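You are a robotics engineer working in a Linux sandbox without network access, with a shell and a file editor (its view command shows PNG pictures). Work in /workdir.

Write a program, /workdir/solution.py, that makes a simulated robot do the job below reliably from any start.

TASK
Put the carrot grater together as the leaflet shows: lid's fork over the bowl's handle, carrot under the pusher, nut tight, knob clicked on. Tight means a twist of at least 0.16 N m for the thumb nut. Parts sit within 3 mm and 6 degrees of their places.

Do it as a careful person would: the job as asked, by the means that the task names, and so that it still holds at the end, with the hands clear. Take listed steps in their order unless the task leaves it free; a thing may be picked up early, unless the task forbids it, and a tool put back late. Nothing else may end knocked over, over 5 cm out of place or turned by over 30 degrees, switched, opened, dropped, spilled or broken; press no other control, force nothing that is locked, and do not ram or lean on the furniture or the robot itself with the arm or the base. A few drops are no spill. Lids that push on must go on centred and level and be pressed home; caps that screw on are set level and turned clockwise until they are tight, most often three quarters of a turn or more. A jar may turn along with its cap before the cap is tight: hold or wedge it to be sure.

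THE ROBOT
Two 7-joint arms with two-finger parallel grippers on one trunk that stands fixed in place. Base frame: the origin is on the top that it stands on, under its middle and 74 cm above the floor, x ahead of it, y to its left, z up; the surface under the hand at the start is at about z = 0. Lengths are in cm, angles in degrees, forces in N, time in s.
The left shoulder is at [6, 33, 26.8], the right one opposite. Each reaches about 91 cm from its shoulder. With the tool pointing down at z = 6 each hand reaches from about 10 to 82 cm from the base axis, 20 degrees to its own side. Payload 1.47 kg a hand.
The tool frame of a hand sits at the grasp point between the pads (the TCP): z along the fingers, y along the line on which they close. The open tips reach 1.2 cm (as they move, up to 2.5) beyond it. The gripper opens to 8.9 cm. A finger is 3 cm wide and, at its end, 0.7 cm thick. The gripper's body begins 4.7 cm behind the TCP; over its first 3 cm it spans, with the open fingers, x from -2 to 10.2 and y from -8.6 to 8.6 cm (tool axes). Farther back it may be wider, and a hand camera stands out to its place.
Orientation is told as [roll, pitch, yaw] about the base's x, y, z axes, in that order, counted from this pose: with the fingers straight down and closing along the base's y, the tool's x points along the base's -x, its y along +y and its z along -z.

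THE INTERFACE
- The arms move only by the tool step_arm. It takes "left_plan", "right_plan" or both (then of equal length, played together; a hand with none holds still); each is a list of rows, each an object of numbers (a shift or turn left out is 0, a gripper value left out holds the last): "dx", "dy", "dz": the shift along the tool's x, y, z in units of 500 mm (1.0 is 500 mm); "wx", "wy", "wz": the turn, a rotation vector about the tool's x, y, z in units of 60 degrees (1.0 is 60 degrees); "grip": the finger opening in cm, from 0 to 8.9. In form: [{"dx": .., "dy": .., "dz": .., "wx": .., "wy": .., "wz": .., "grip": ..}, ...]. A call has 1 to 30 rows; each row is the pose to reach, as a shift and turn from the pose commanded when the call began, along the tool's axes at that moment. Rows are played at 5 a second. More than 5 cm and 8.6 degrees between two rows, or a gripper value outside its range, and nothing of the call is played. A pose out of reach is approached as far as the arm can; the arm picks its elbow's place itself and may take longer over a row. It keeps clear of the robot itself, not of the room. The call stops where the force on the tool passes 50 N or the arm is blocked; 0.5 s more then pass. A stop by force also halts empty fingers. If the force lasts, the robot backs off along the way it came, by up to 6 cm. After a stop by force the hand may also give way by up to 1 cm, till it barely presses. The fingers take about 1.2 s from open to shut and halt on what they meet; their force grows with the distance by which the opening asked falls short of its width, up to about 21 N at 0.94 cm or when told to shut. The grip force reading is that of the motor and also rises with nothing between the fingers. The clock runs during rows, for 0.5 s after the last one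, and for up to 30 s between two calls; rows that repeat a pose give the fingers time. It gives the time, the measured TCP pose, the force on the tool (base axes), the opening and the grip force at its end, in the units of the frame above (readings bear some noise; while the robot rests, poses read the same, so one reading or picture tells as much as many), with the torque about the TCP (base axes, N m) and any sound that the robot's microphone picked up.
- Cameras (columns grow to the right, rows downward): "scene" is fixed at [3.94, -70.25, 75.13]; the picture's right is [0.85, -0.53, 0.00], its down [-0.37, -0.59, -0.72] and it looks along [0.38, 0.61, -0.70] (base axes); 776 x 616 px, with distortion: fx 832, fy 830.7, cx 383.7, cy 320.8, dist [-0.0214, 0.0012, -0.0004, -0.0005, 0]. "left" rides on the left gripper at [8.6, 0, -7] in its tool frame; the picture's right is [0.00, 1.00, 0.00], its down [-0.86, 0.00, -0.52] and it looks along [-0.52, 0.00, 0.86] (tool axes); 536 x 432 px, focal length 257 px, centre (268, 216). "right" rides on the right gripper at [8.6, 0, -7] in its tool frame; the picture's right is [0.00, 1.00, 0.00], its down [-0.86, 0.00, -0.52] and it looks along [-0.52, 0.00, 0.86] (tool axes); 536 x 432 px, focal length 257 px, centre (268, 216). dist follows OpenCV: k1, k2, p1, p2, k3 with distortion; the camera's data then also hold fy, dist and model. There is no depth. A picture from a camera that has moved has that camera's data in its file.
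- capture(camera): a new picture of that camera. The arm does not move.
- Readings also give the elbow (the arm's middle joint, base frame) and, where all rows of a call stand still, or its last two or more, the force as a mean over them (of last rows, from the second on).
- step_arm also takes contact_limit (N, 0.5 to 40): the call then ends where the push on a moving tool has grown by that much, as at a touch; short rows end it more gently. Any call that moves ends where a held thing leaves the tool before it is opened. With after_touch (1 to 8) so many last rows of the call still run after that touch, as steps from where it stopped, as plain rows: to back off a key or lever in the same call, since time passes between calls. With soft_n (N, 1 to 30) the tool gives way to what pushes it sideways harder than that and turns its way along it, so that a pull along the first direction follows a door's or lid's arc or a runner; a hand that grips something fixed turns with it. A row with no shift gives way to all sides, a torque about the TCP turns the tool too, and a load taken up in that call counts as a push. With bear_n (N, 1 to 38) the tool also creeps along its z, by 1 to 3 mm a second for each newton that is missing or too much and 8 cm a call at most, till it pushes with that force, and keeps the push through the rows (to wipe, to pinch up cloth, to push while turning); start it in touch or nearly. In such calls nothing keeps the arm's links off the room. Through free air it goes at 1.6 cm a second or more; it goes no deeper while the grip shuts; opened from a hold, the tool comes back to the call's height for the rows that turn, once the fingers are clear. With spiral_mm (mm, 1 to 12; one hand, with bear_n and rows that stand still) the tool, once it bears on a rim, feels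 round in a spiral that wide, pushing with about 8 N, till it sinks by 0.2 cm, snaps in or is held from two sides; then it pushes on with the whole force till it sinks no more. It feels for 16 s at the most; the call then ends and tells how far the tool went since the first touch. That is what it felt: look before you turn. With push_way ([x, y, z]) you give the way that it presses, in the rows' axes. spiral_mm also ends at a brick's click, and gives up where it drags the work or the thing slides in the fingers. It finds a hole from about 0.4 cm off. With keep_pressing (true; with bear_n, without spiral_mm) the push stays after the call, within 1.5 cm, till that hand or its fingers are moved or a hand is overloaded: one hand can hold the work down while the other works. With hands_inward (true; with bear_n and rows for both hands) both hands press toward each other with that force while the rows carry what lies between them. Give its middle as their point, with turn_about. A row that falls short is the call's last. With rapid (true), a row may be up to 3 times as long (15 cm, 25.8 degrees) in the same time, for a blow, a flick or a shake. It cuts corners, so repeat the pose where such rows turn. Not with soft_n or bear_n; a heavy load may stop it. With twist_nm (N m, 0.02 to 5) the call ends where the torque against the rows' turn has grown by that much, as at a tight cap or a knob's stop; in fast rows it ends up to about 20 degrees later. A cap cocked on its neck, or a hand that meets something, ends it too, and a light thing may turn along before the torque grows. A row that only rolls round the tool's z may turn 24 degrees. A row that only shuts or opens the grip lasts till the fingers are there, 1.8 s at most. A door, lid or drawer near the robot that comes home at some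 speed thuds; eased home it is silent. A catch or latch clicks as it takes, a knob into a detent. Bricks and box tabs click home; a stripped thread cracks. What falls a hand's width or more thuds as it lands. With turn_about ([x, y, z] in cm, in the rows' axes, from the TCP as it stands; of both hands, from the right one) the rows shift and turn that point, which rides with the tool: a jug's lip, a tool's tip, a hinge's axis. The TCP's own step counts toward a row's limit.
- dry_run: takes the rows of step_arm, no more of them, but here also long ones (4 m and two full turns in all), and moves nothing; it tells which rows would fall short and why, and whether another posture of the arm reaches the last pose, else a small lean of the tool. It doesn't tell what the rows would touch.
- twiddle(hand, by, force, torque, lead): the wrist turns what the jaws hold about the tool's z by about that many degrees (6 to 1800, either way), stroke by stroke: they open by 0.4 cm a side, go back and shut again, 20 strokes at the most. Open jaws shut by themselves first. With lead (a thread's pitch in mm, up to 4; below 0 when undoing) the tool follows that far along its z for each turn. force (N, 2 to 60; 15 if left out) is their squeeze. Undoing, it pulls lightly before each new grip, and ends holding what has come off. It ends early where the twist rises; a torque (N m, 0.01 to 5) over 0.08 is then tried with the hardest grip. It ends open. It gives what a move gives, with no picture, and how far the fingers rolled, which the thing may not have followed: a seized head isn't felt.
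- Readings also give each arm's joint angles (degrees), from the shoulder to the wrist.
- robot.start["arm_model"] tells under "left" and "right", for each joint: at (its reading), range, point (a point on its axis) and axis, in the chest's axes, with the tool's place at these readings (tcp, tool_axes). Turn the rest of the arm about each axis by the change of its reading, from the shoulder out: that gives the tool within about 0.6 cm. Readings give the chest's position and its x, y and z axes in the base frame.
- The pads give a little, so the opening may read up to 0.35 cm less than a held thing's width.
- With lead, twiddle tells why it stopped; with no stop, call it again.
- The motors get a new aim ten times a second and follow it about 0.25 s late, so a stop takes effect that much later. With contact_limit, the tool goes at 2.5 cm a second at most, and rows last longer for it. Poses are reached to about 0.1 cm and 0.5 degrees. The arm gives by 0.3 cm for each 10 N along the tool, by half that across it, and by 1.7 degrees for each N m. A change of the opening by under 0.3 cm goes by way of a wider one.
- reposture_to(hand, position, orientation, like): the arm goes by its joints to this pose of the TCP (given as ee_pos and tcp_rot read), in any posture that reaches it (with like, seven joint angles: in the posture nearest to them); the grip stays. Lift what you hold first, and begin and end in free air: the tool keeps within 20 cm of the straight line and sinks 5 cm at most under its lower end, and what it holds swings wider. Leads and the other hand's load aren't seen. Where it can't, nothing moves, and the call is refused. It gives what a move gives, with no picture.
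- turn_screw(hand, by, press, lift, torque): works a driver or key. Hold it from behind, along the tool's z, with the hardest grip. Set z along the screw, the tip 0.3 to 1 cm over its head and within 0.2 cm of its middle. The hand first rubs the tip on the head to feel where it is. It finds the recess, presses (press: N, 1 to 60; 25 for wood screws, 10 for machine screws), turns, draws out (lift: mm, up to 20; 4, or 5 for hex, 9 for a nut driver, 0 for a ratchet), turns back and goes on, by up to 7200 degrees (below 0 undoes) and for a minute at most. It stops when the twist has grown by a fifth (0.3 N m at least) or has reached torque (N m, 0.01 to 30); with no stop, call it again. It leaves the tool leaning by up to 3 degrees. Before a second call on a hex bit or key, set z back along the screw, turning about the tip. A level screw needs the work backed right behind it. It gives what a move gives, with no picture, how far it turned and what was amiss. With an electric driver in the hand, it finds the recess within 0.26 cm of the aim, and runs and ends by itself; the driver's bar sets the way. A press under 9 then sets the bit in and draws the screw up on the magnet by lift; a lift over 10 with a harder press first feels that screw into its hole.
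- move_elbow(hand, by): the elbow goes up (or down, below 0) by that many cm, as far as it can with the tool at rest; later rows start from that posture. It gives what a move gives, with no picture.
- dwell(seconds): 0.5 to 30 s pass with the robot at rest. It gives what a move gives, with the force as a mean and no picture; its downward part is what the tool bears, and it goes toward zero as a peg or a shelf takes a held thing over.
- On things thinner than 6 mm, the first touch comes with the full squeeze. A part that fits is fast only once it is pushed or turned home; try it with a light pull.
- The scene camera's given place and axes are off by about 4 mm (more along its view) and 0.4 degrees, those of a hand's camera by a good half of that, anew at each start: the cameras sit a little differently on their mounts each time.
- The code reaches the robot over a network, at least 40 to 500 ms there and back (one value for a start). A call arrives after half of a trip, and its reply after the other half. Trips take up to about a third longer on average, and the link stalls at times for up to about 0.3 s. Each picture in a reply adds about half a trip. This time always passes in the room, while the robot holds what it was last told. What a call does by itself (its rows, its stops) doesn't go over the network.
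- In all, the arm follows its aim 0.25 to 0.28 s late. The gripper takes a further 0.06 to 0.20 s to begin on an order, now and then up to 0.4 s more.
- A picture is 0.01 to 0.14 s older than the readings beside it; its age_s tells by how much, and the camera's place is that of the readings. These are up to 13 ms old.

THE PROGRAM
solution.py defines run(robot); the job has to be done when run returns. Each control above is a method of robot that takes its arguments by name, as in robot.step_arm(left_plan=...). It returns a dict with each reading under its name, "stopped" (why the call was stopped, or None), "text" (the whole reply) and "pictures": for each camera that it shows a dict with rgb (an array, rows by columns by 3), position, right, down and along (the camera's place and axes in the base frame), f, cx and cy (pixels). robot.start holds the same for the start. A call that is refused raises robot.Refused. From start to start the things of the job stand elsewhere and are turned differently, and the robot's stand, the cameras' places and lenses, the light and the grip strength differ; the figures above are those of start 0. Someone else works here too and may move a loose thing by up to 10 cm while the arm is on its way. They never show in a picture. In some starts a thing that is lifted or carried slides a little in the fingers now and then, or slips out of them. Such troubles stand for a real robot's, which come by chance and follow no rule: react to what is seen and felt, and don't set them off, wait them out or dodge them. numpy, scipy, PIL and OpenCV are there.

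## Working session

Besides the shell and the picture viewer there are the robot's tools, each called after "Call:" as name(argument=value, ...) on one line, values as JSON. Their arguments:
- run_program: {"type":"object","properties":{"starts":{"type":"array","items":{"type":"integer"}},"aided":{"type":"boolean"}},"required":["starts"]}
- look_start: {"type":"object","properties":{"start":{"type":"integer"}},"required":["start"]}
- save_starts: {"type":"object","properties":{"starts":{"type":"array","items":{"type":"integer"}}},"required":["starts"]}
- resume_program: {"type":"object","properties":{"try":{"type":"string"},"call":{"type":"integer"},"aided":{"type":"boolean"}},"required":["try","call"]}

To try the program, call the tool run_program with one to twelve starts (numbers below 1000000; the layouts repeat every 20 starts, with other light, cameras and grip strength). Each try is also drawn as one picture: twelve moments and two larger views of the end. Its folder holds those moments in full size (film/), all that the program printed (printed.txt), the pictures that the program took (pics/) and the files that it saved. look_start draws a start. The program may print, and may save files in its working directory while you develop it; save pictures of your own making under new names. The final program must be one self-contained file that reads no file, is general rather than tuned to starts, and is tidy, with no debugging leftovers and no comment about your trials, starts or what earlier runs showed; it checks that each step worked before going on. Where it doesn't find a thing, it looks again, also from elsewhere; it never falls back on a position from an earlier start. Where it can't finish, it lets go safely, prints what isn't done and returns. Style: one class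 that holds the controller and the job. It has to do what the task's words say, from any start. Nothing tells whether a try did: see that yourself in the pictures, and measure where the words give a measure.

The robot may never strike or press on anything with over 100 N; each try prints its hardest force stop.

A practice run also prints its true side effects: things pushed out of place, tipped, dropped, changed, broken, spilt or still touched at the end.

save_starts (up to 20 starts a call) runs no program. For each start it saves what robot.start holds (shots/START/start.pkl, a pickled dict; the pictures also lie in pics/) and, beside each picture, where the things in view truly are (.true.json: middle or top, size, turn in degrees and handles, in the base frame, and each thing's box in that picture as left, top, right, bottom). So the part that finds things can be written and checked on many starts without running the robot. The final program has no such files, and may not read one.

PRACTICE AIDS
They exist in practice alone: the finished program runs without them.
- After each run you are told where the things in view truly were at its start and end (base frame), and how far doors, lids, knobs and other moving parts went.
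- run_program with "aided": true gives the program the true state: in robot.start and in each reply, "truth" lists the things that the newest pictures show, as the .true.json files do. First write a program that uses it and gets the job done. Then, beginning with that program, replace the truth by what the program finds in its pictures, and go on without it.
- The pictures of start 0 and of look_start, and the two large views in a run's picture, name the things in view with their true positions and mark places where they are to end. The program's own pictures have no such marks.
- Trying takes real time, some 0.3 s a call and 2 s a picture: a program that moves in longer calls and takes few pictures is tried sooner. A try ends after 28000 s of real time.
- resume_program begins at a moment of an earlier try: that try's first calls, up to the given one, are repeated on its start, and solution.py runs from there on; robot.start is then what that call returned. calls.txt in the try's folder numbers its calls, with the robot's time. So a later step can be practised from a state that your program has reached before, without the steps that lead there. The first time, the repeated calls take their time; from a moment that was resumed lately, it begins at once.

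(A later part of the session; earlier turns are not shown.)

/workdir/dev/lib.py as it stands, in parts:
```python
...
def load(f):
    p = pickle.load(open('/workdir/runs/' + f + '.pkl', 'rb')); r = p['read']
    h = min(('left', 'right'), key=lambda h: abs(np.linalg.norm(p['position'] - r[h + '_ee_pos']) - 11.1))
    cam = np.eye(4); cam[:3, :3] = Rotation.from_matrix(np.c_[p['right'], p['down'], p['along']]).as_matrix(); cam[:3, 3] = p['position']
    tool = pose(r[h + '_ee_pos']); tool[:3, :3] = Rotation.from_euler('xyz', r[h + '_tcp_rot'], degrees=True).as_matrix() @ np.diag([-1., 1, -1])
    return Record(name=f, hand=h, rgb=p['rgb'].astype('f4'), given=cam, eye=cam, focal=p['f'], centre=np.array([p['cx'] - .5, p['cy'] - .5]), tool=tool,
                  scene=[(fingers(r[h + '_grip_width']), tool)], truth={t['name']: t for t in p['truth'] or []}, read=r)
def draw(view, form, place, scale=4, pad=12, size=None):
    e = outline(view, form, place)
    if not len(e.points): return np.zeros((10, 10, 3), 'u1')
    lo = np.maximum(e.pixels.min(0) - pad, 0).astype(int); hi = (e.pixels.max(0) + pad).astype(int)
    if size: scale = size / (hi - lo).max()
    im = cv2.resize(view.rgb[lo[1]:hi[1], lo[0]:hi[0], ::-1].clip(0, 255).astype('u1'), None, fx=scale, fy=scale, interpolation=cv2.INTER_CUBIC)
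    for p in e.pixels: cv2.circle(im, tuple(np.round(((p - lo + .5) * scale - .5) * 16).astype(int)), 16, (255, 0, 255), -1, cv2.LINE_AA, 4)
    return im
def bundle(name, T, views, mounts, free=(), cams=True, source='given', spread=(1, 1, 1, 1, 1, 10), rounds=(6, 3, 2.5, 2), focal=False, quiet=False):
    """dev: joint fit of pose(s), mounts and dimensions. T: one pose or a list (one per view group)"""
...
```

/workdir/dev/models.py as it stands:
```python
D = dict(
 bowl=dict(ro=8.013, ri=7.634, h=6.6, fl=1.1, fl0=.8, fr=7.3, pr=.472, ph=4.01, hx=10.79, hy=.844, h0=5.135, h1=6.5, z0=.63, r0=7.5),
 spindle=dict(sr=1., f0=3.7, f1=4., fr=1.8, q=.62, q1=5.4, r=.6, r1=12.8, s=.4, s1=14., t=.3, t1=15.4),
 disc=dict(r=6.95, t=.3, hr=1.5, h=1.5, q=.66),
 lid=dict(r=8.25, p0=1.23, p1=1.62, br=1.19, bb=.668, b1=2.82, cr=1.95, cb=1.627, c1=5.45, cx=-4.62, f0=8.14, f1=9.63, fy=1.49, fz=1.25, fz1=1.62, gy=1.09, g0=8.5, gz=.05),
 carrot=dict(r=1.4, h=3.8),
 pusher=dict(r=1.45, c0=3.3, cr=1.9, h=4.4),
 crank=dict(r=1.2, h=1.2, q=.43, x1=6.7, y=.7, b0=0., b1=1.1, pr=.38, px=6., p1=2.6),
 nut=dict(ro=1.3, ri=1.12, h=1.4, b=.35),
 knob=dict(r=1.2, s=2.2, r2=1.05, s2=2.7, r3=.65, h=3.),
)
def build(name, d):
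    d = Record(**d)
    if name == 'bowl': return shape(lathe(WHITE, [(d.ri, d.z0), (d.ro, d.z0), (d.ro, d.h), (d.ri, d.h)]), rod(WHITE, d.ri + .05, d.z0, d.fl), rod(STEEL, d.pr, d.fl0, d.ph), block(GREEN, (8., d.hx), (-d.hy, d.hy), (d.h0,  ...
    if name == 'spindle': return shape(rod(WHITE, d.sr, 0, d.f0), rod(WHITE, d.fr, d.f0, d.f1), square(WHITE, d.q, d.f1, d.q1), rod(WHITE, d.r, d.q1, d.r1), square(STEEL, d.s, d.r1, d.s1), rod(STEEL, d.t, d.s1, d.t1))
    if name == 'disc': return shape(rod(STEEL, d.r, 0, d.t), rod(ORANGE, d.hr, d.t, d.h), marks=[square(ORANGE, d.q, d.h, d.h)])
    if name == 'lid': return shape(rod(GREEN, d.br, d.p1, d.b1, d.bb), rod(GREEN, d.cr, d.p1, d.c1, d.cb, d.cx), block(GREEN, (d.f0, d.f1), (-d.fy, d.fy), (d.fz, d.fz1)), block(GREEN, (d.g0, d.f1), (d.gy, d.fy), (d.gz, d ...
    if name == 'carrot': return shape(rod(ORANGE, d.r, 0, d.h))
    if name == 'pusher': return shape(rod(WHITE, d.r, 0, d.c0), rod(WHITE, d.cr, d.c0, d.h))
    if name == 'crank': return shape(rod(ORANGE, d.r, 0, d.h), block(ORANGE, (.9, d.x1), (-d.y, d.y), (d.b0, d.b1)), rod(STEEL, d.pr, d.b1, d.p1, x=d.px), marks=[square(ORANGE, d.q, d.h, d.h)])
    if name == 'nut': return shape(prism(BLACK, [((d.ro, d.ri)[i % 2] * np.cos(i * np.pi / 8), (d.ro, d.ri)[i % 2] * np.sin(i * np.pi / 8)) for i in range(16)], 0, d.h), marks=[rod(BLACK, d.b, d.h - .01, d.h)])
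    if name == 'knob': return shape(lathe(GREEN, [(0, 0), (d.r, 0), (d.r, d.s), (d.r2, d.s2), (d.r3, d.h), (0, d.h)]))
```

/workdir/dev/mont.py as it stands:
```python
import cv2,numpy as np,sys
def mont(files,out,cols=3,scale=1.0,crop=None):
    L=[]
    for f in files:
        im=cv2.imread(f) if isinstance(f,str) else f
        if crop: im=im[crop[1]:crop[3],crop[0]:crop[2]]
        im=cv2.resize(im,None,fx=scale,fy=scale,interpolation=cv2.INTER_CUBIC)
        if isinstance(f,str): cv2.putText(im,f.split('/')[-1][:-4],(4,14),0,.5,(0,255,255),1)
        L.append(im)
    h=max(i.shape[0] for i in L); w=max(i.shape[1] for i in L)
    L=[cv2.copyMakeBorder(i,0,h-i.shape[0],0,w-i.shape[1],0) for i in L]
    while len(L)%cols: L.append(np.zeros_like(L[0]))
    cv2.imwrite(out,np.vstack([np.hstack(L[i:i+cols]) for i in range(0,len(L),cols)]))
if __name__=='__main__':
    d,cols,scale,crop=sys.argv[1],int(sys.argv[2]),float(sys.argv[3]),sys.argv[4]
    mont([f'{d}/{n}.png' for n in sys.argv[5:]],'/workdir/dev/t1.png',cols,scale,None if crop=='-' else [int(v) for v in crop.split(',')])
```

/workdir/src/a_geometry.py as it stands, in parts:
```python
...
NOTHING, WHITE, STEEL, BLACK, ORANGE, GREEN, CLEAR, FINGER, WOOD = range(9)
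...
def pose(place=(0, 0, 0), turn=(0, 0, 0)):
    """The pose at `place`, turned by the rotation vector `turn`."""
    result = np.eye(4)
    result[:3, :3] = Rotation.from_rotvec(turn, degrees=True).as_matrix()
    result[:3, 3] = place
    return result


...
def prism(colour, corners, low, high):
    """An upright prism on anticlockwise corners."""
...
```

View /workdir/dev/t1.png

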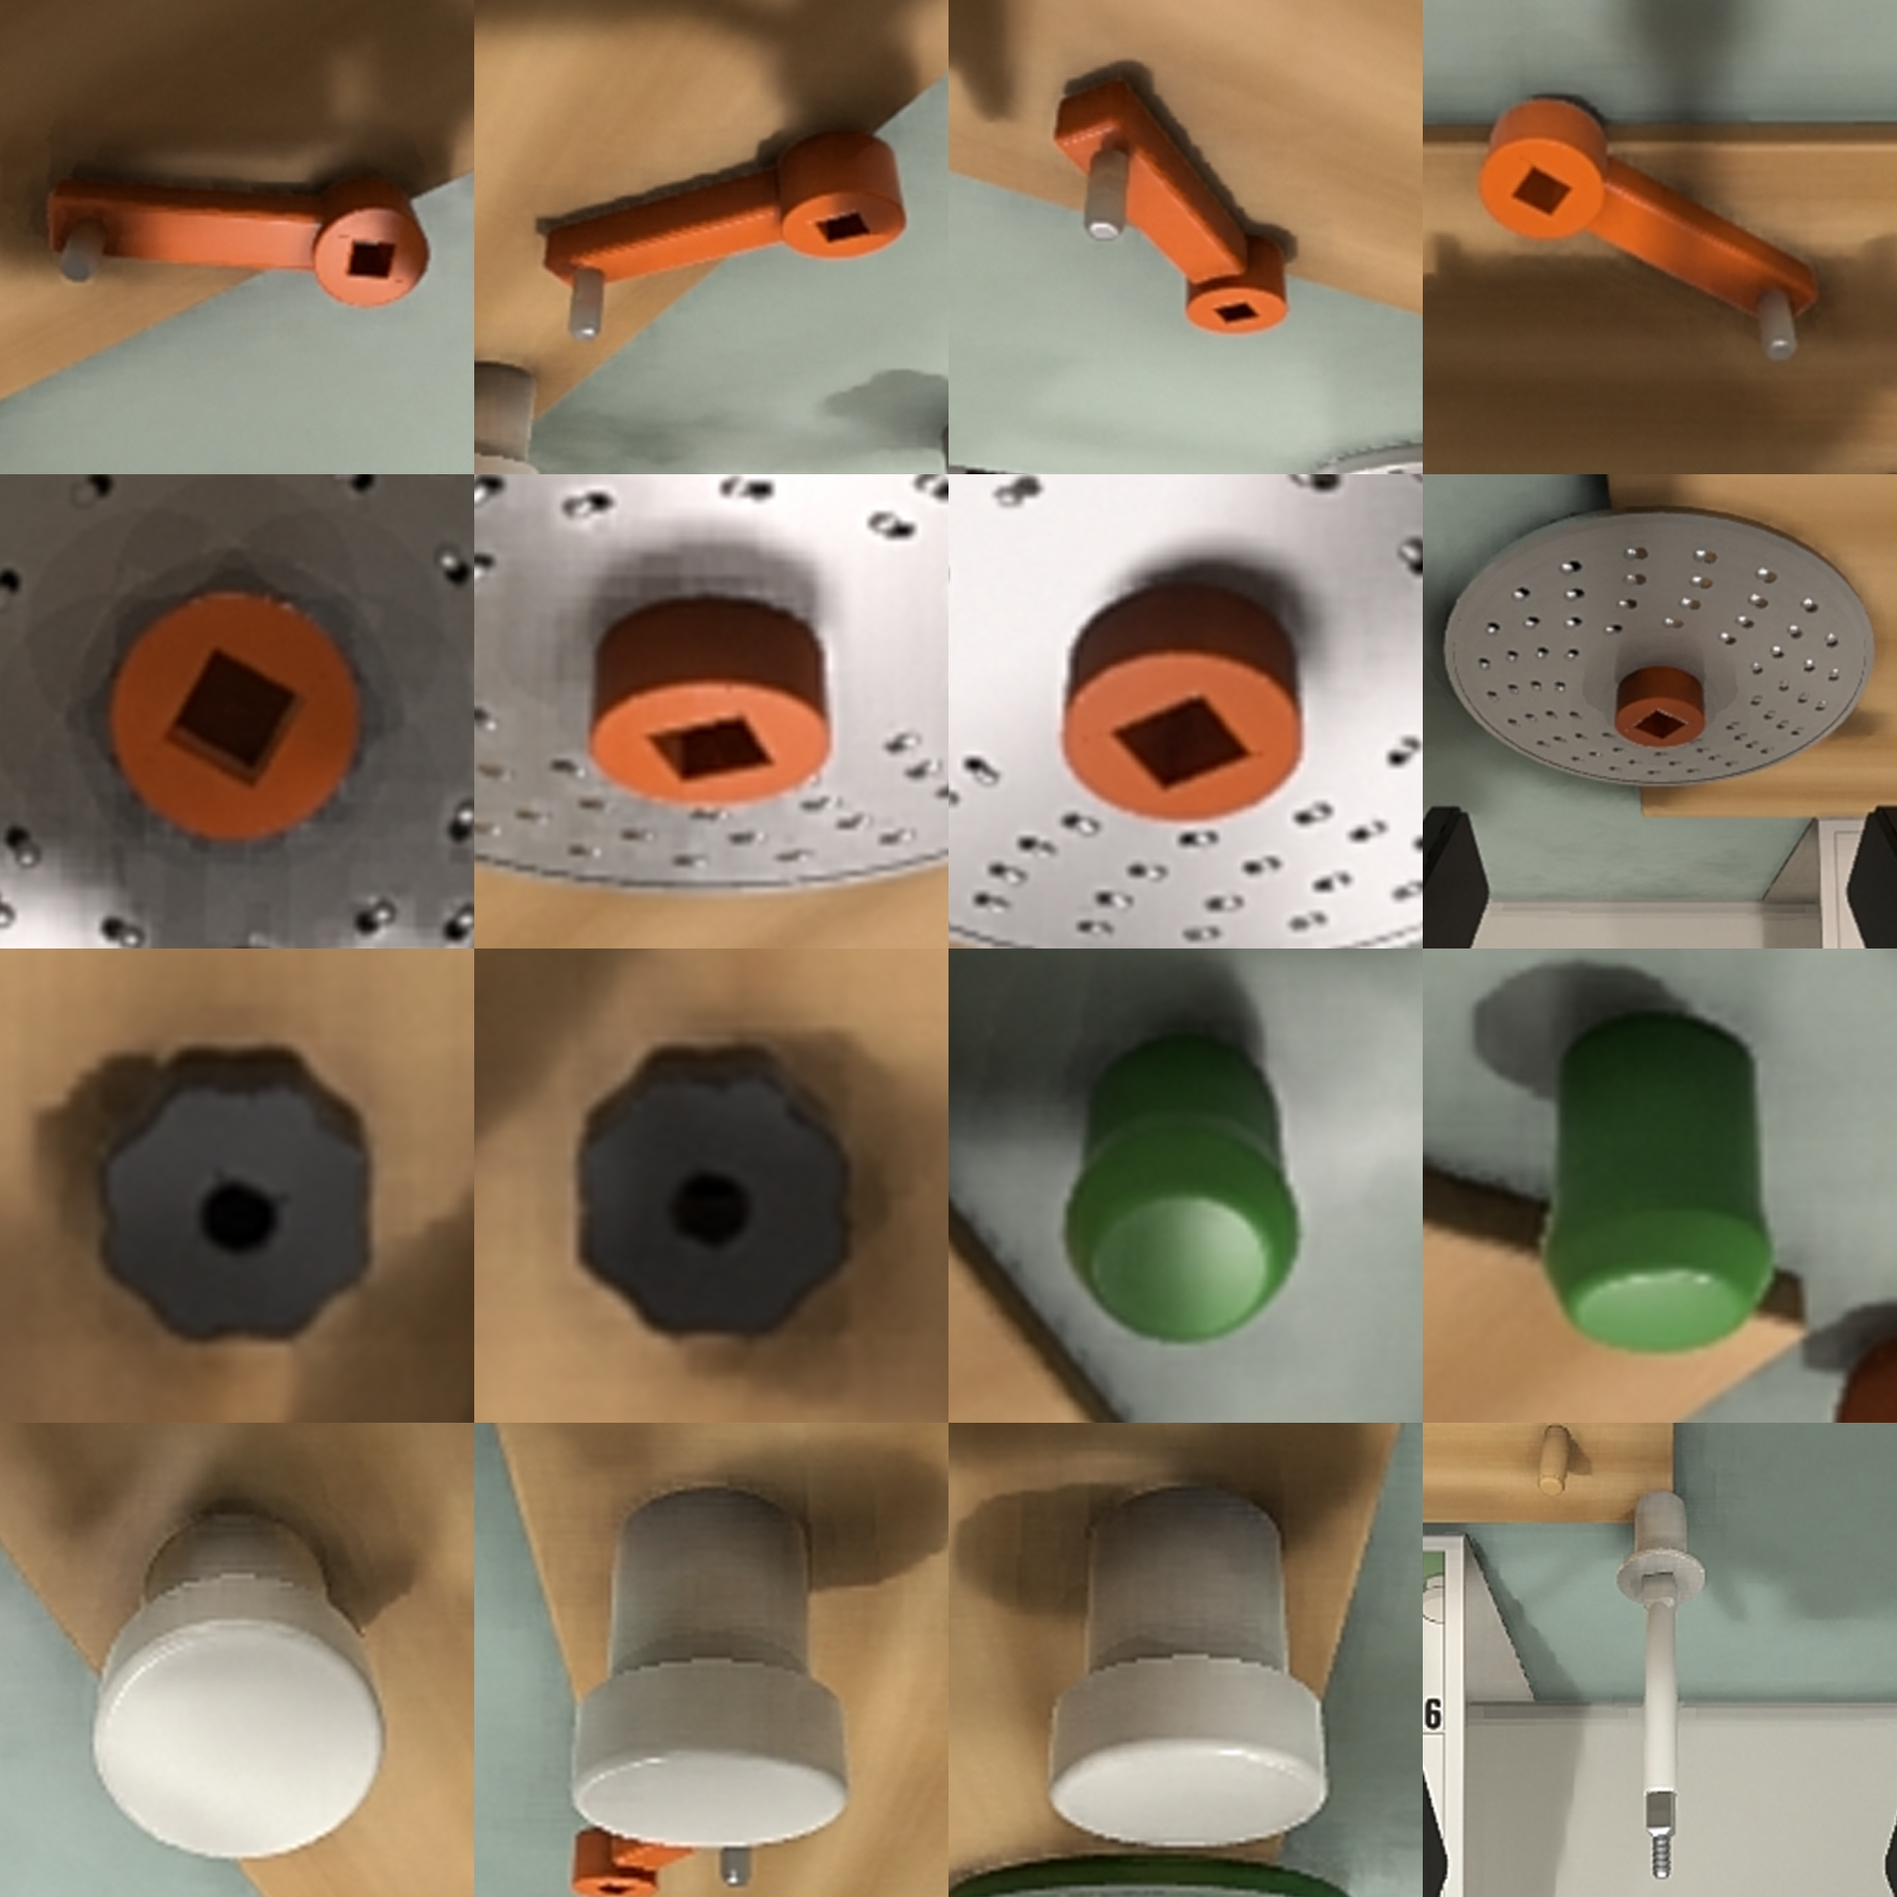

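```bash
cd /workdir; sed -i 's/lid=dict(.*/lid=dict(r=8.23, p0=1.2, p1=1.61, br=1.195, bb=.665, b1=2.82, cr=1.95, cb=1.62, c1=5.45, cx=-4.615, f0=8.14, f1=9.63, fy=1.485, fz=1.29, fz1=1.62, gy=1.1, g0=8.45, gz=.07),/' dev/models.py
python3 - <<'E'
s=open('/workdir/dev/models.py').read()
s=s.replace("crank=dict(r=1.2, h=1.2, q=.43, x1=6.7, y=.7, b0=0., b1=1.1, pr=.38, px=6., p1=2.6)","crank=dict(r=1.2, h=1.4, q=.42, x1=6.7, y=.7, b0=0.3, b1=1.1, pr=.35, px=6., p1=2.6)")
s=s.replace("nut=dict(ro=1.3, ri=1.12, h=1.4, b=.35)","nut=dict(ro=1.3, ri=1.17, h=1.4, b=.33, a=7)")
s=s.replace("prism(BLACK, [((d.ro, d.ri)[i % 2] * np.cos(i * np.pi / 8), (d.ro, d.ri)[i % 2] * np.sin(i * np.pi / 8)) for i in range(16)], 0, d.h)","prism(BLACK, [(r * np.cos(np.radians(45 * i + a)), r * np.sin(np.radians(45 * i + a))) for i in range(8) for r, a in ((d.ro, -d.a), (d.ro, d.a), (d.ri, 22.5))], 0, d.h)")
s=s.replace("knob=dict(r=1.2, s=2.2, r2=1.05, s2=2.7, r3=.65, h=3.)","knob=dict(r=1.1, s=2.0, r2=1.2, s2=2.4, r3=.85, h=3.)")
s=s.replace("pusher=dict(r=1.45, c0=3.3,","pusher=dict(r=1.45, c0=3.2,")
open('/workdir/dev/models.py','w').write(s)
E
cat > dev/e5.py <<'E'
exec(open('/workdir/dev/lib.py').read())
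M = pickle.load(open('/workdir/dev/M0.pkl','rb'))
L = []
def do(name, files, T, free, sp=(1, 1, .003, .01, .01, 10), first=(6, 4)):
    V = [load(f) for f in files]
    T = bundle(name, T, V, M, cams=False, source='tool', rounds=first, spread=sp, quiet=True)
    T = bundle(name, T, V, M, cams=False, free=free.split(), source='tool', rounds=(4, 3, 2, 2), spread=sp)
    form = build(name, D[name]); L.extend([draw(v, form, T, size=480) for v in V][:4])
do('crank', ['026_start0/ra%d' % i for i in range(3)] + ['004_start0/arm40', '004_start0/arm90'], pose((22.9, -9, 1), (0, 0, 55)) @ pose((-2.75, 0, 0)), 'r h q x1 y b0 b1 pr px p1')
do('disc', ['026_start0/rd%d' % i for i in range(3)] + ['004_start0/disc40', '004_start0/disc90'], pose((41.7, -26.9, 1), (0, 0, -39)), 'r t hr h q')
do('nut', ['026_start0/rn%d' % i for i in range(2)], pose((50.5, -2.7, 1), (0, 0, 158)), 'ro ri b')
do('knob', ['026_start0/rk%d' % i for i in range(3)] + ['004_start0/knob40'], pose((25.2, -30.8, 0), (0, 0, 158)), 'r s r2 s2 r3 h'); L = L[:12]
do('pusher', ['026_start0/lp%d' % i for i in range(3)] + ['004_start0/push40'], pose((24.1, 3.8, 1), (0, 0, 158)), 'r c0 cr h')
mont(L, 'dev/t1.png', 4)
E
python3 dev/e5.py
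```

```text
crank [ 21.317 -11.289   1.017  -0.006   0.006  55.26 ]
  rms [0.39  0.739] [0.376 0.384 0.389 0.339 0.465]
   r=1.185±0.002, h=1.479±0.005, q=0.427±0.004, x1=6.658±0.006, y=0.669±0.002, b0=0.150±0.007, b1=1.075±0.005, pr=0.332±0.003, px=5.840±0.005, p1=2.561±0.008
disc [ 41.701 -26.882   1.016  -0.009   0.004 -39.259]
  rms [0.36  0.785] [0.28  0.332 0.371 0.445 0.371]
   r=6.977±0.001, t=0.304±0.004, hr=1.493±0.005, h=1.523±0.005, q=0.624±0.004
nut [ 50.487  -2.677   1.006   0.      0.    158.716]
  rms [0.399 0.673] [0.388 0.411]
   ro=1.261±0.005, ri=1.133±0.009, b=0.318±0.008
knob [ 25.215 -30.779   0.011  -0.003   0.    158.936]
  rms [0.399 0.728] [0.425 0.386 0.387 0.397]
   r=1.074±0.007, s=1.658±0.048, r2=1.167±0.008, s2=2.503±0.008, r3=0.838±0.007, h=3.048±0.006
pusher [ 24.088   3.812   0.993   0.002  -0.007 153.903]
  rms [0.402 0.664] [0.346 0.486 0.41  0.365]
   r=1.502±0.015, c0=3.178±0.006, cr=1.905±0.019, h=4.383±0.004
```

View /workdir/dev/t1.png

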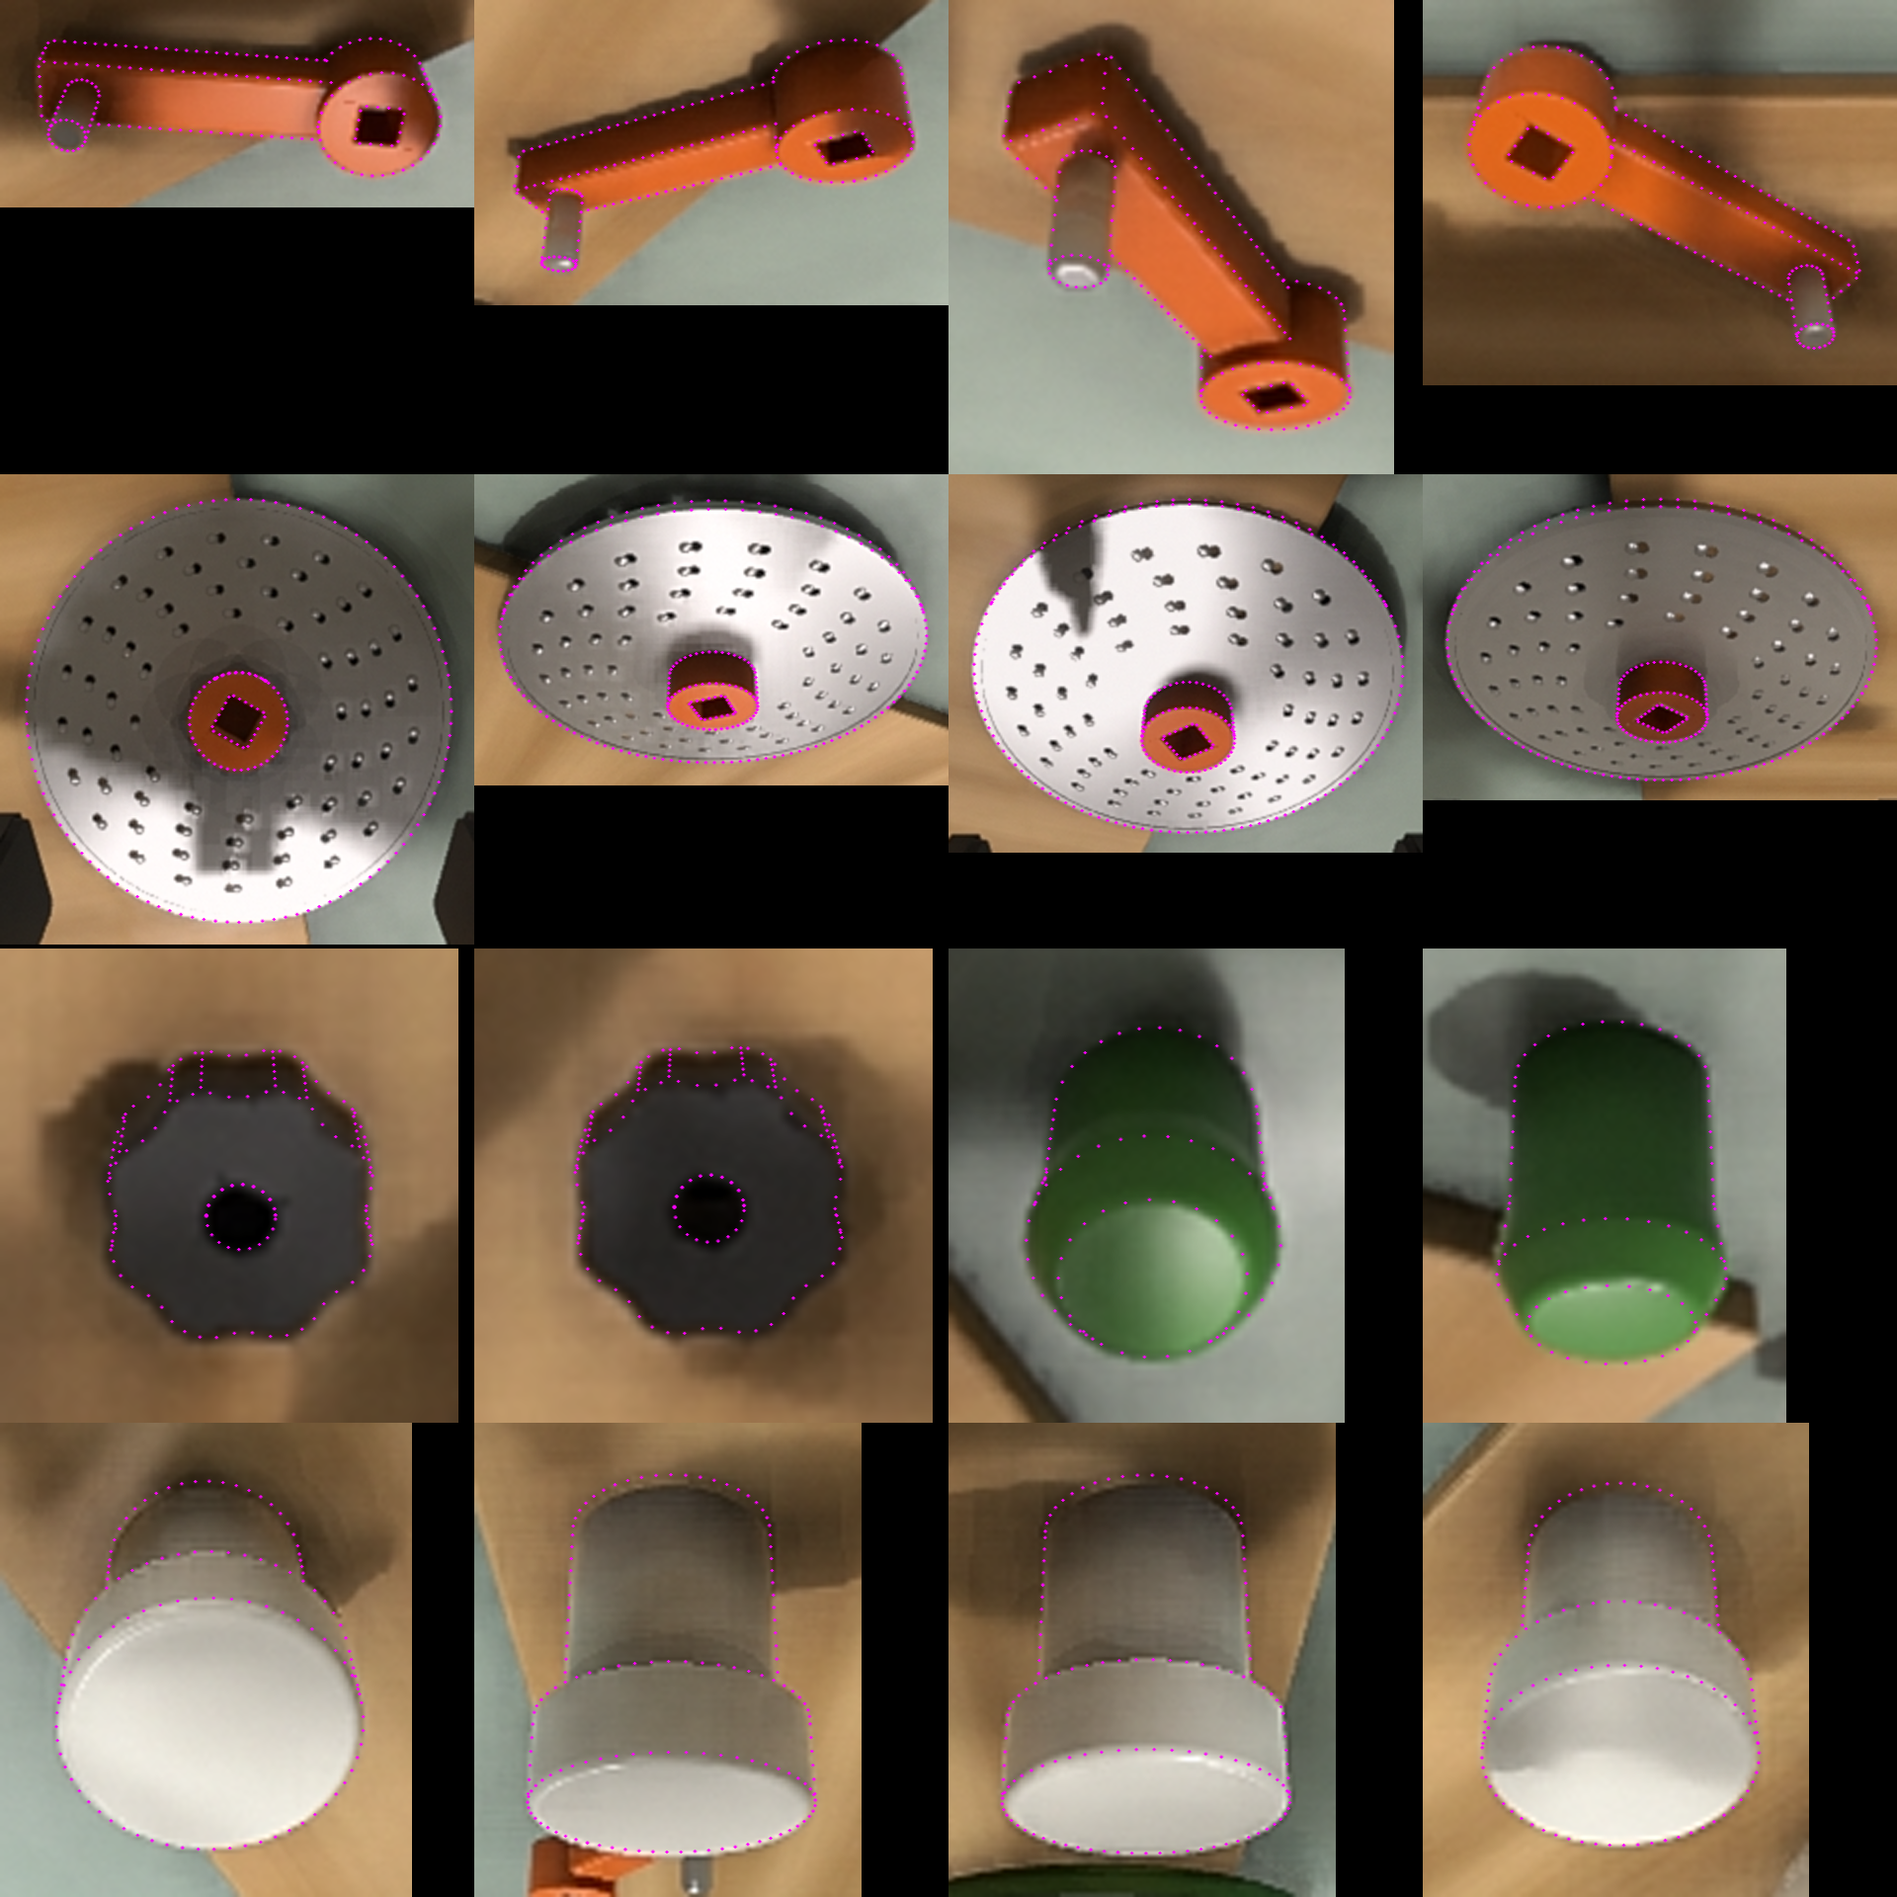

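```bash
cd /workdir; sed -i 's/ crank=dict(.*/ crank=dict(r=1.185, h=1.49, q=.427, x1=6.66, y=.67, b0=.16, b1=1.085, pr=.335, px=5.84, p1=2.57),/; s/ disc=dict(.*/ disc=dict(r=6.97, t=.31, hr=1.495, h=1.52, q=.624),/; s/ nut=dict(.*/ nut=dict(ro=1.28, ri=1.15, h=1.4, b=.32, a=7),/; s/ knob=dict(.*/ knob=dict(r=1.075, s=1.8, r2=1.18, s2=2.48, r3=.84, h=3.04),/; s/ pusher=dict(.*/ pusher=dict(r=1.5, c0=3.18, cr=1.9, h=4.385),/' dev/models.py
for r in 005 006 007 008 009 011 012 013 014 015 016 017 018 019 020 021 022 023 024; do echo $r $(ls runs/${r}_start0 2>/dev/null | grep pkl | sed 's/.pkl//' | tr '\n' ' '); done
cat > dev/e6.py <<'E'
exec(open('/workdir/dev/lib.py').read())
fs = sorted(f for r in ('005', '006', '008', '011', '012', '013') for f in glob.glob(f'/workdir/runs/{r}_start0/*.png') if 'own' in f or 1)
print(len(fs))
L = []
for f in fs:
    im = cv2.imread(f); im = cv2.resize(im, (380, 306)); cv2.putText(im, f[14:17] + f.split('/')[-1][:-4], (4, 16), 0, .6, (0, 255, 255), 2); L.append(im)
mont(L[:30], 'dev/t1.png', 5)
E
python3 dev/e6.py
```

```text
005 above after in own side0 side1 side2 under
006 disc_above disc_held disc_held0 disc_in disc_open sp0 sp1 sp2
007
008 d1 d2 d3 l0 l1 l2 l3 l4 l5
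009 l3
011 a1 a2 a3 a4
012 b0 b1 b2 b3 b4 b5 b6
013 b1 b2 b3 b4 b5 b6
014 c1
015 c2 c3 c4 c5 c6 c7
016 e0 e1 e2 f0 f3 f6 f9
017 g0
018 h0 h1 h2 h3
019 k0
020 k0 k1
021
022
023 k0 k1 k2
024 own2.4 own5 own8.9 x2.4 x5 x8.9 y0 y2.4 y5 y8.9
48
```

View /workdir/dev/t1.png

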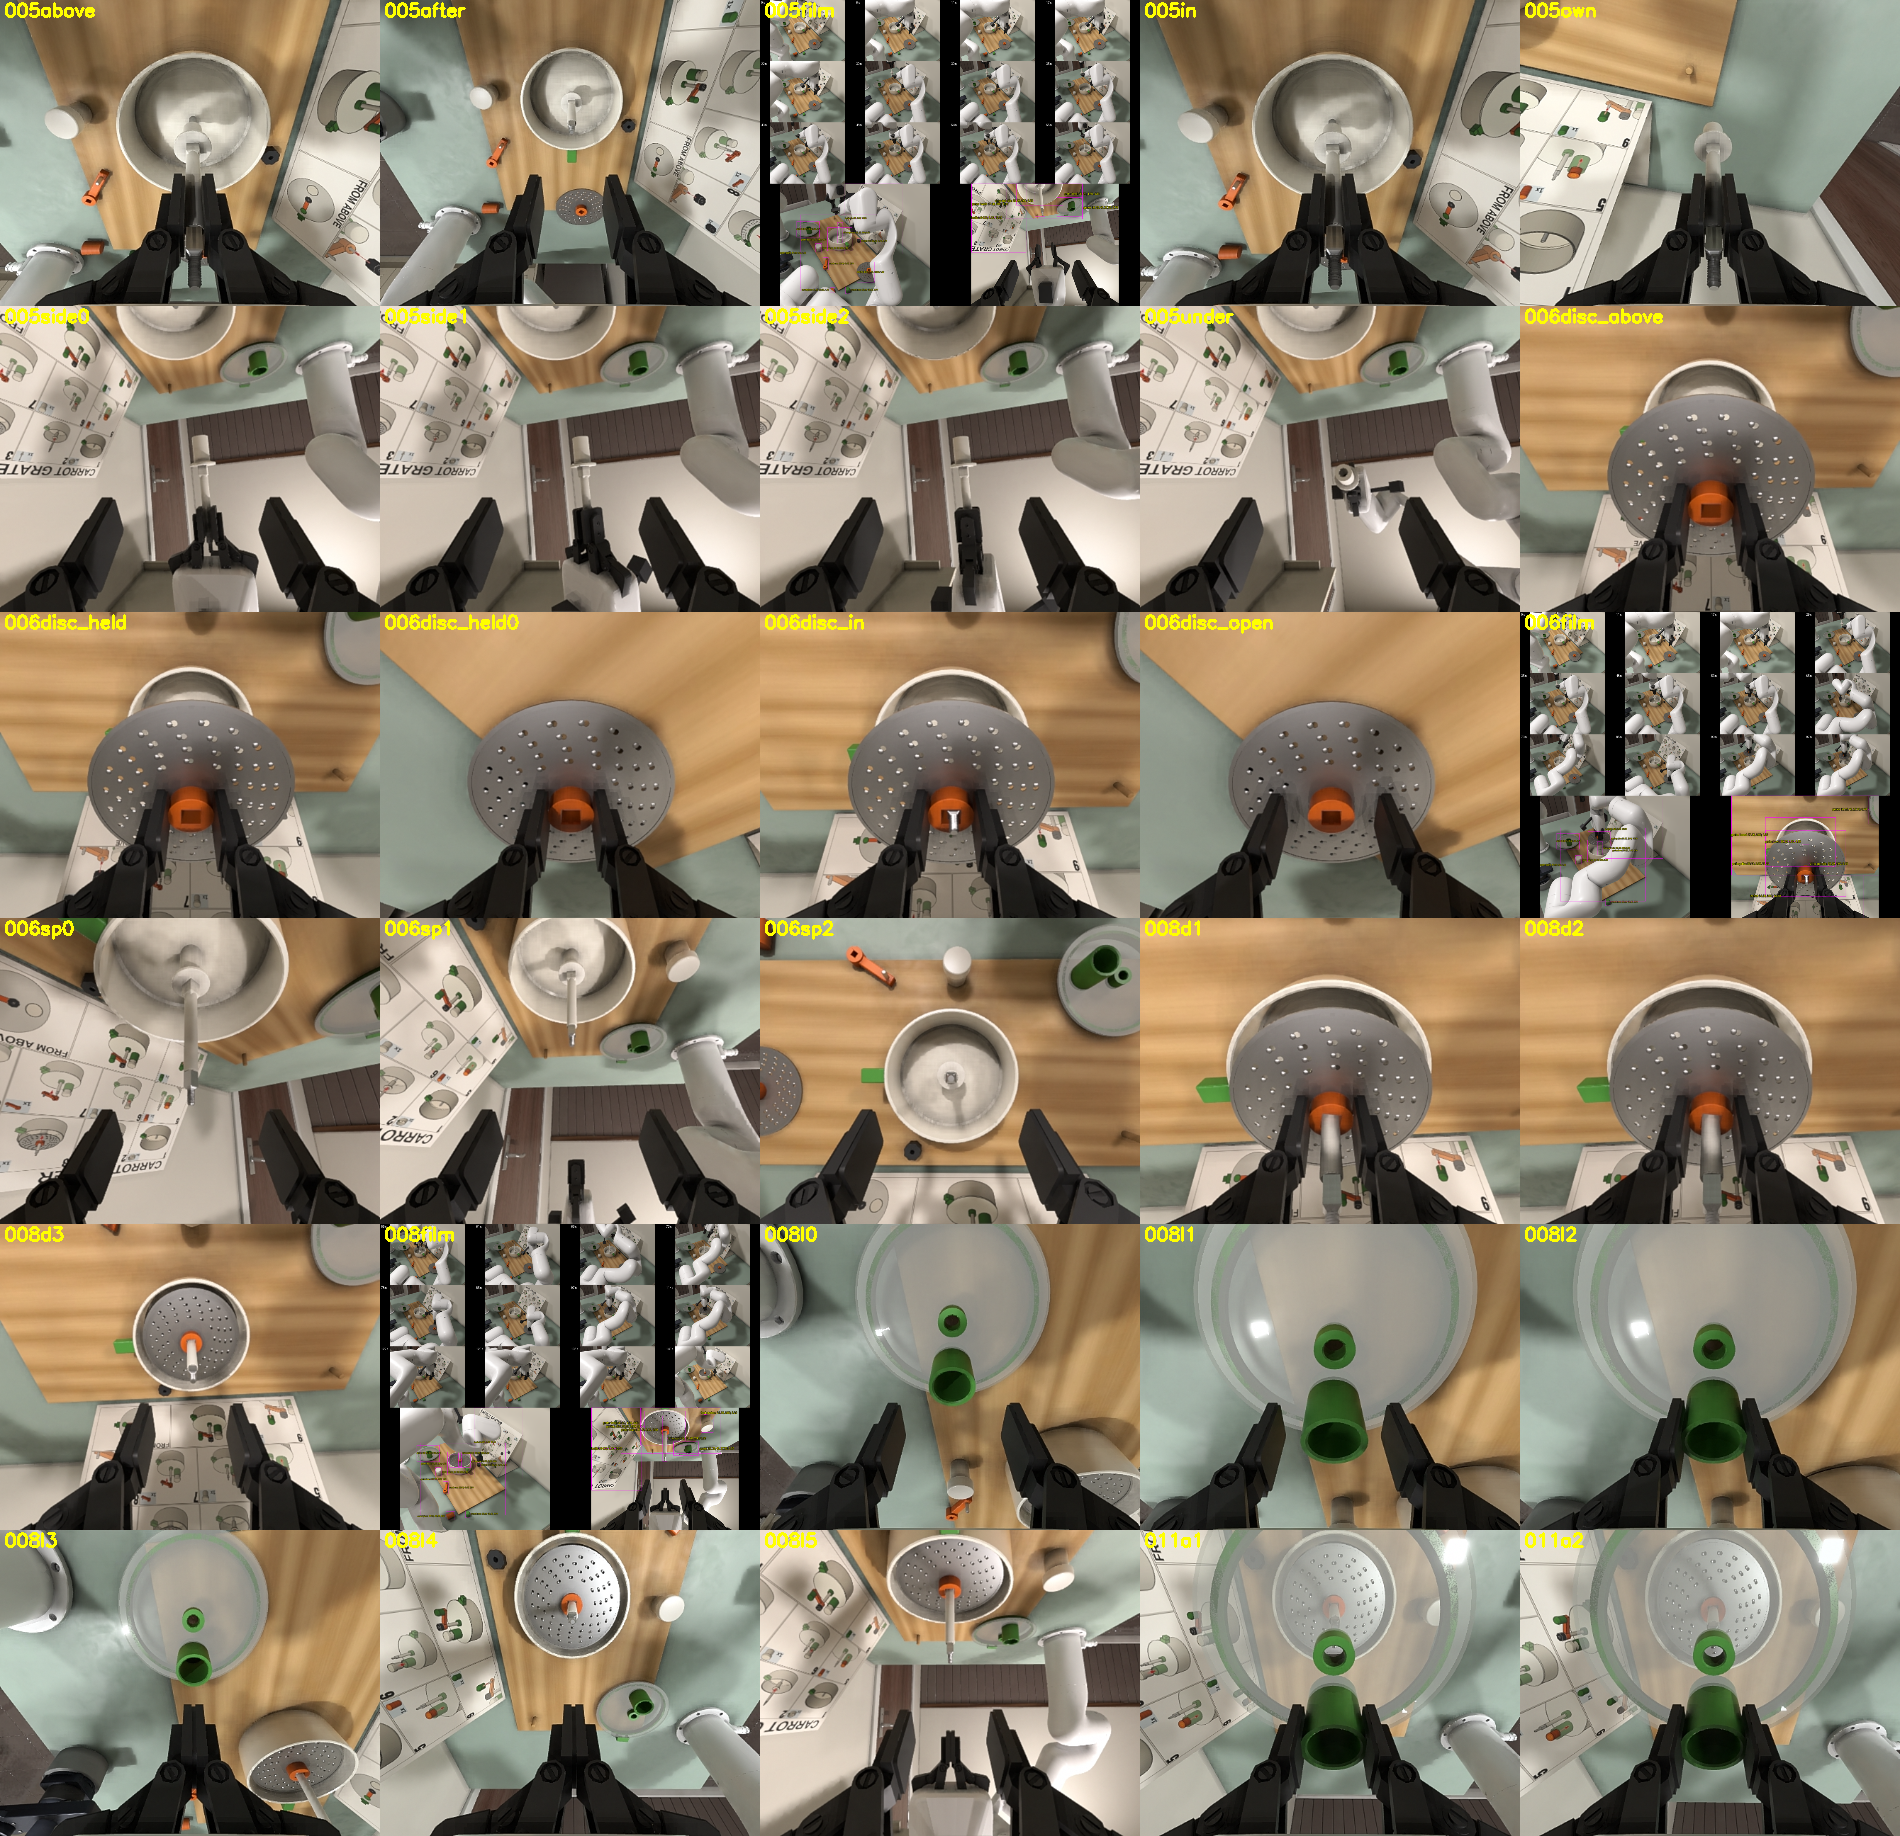

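```bash
cd /workdir; cat > dev/e7.py <<'E'
exec(open('/workdir/dev/lib.py').read())
M = pickle.load(open('/workdir/dev/M0.pkl','rb'))
groups = [['004_start0/spin40', '004_start0/spin60'], ['006_start0/sp0', '006_start0/sp1', '006_start0/sp2'], ['005_start0/own', '005_start0/side0']]
V = []; Ts = []
for g, fs in enumerate(groups):
    for f in fs:
        v = load(f); v.group = g; V.append(v)
        print(f, v.hand, {k: x for k, x in v.truth.get('drive spindle', {}).items() if k in ('centre', 'yaw', 'tilt')})
Ts = [pose((52.2, 33.5, 1), (0, 0, 103))]
for g in (1, 2):
    t = [v for v in V if v.group == g][0].truth['drive spindle']; Ts.append(pose(np.array(t['centre']) - (0, 0, 7.7), (0, 0, t['yaw'])))
V = V[:5]; Ts = Ts[:2]
sp = (.3, .3, .02, 1, 1, 5)
Ts = bundle('spindle', Ts, V, M, cams=False, source='tool', rounds=(6, 4), spread=sp)
Ts = bundle('spindle', Ts, V, M, cams=False, source='tool', free='sr f0 f1 fr q q1 r r1 s s1 t t1'.split(), rounds=(4, 3, 2, 2), spread=sp)
form = build('spindle', D['spindle'])
mont([draw(v, form, Ts[v.group], size=1100 if i != 4 else 400) for i, v in enumerate(V)], 'dev/t1.png', 5)
E
python3 dev/e7.py
```

```text
004_start0/spin40 left {'centre': [52.2, 33.5, 8.7], 'yaw': 103.0, 'tilt': 0}
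004_start0/spin60 left {'centre': [52.2, 33.5, 8.7], 'yaw': 103.0, 'tilt': 0}
006_start0/sp0 right {'centre': [39.2, 3.0, 9.5], 'yaw': 0.0, 'tilt': 0}
006_start0/sp1 right {'centre': [39.2, 3.0, 9.5], 'yaw': 0.0, 'tilt': 0}
006_start0/sp2 right {'centre': [39.2, 3.0, 9.5], 'yaw': 0.0, 'tilt': 0}
005_start0/own left {'centre': [52.5, 33.8, 19.7], 'yaw': 103.0, 'tilt': 0}
005_start0/side0 right {'centre': [38.0, 5.1, 31.5], 'yaw': 1.0, 'tilt': 0}
spindle [ 52.151  33.53    1.011   0.183   0.113 101.391]
spindle [39.191  2.931  1.797 -0.425  0.15   0.76 ]
  rms [0.427 0.662] [0.419 0.35  0.446 0.482 0.436]
spindle [ 52.171  33.541   1.027   0.107  -0.02  102.246]
spindle [39.21   2.981  1.768 -0.067  0.015  0.193]
  rms [0.345 0.696] [0.337 0.345 0.322 0.372 0.35 ]
   sr=1.126±0.005, f0=3.972±0.013, f1=3.942±0.012, fr=1.805±0.003, q=0.576±0.005, q1=5.184±0.014, r=0.567±0.002, r1=12.860±0.013, s=0.396±0.004, s1=14.097±0.013, t=0.245±0.004, t1=15.358±0.014
```

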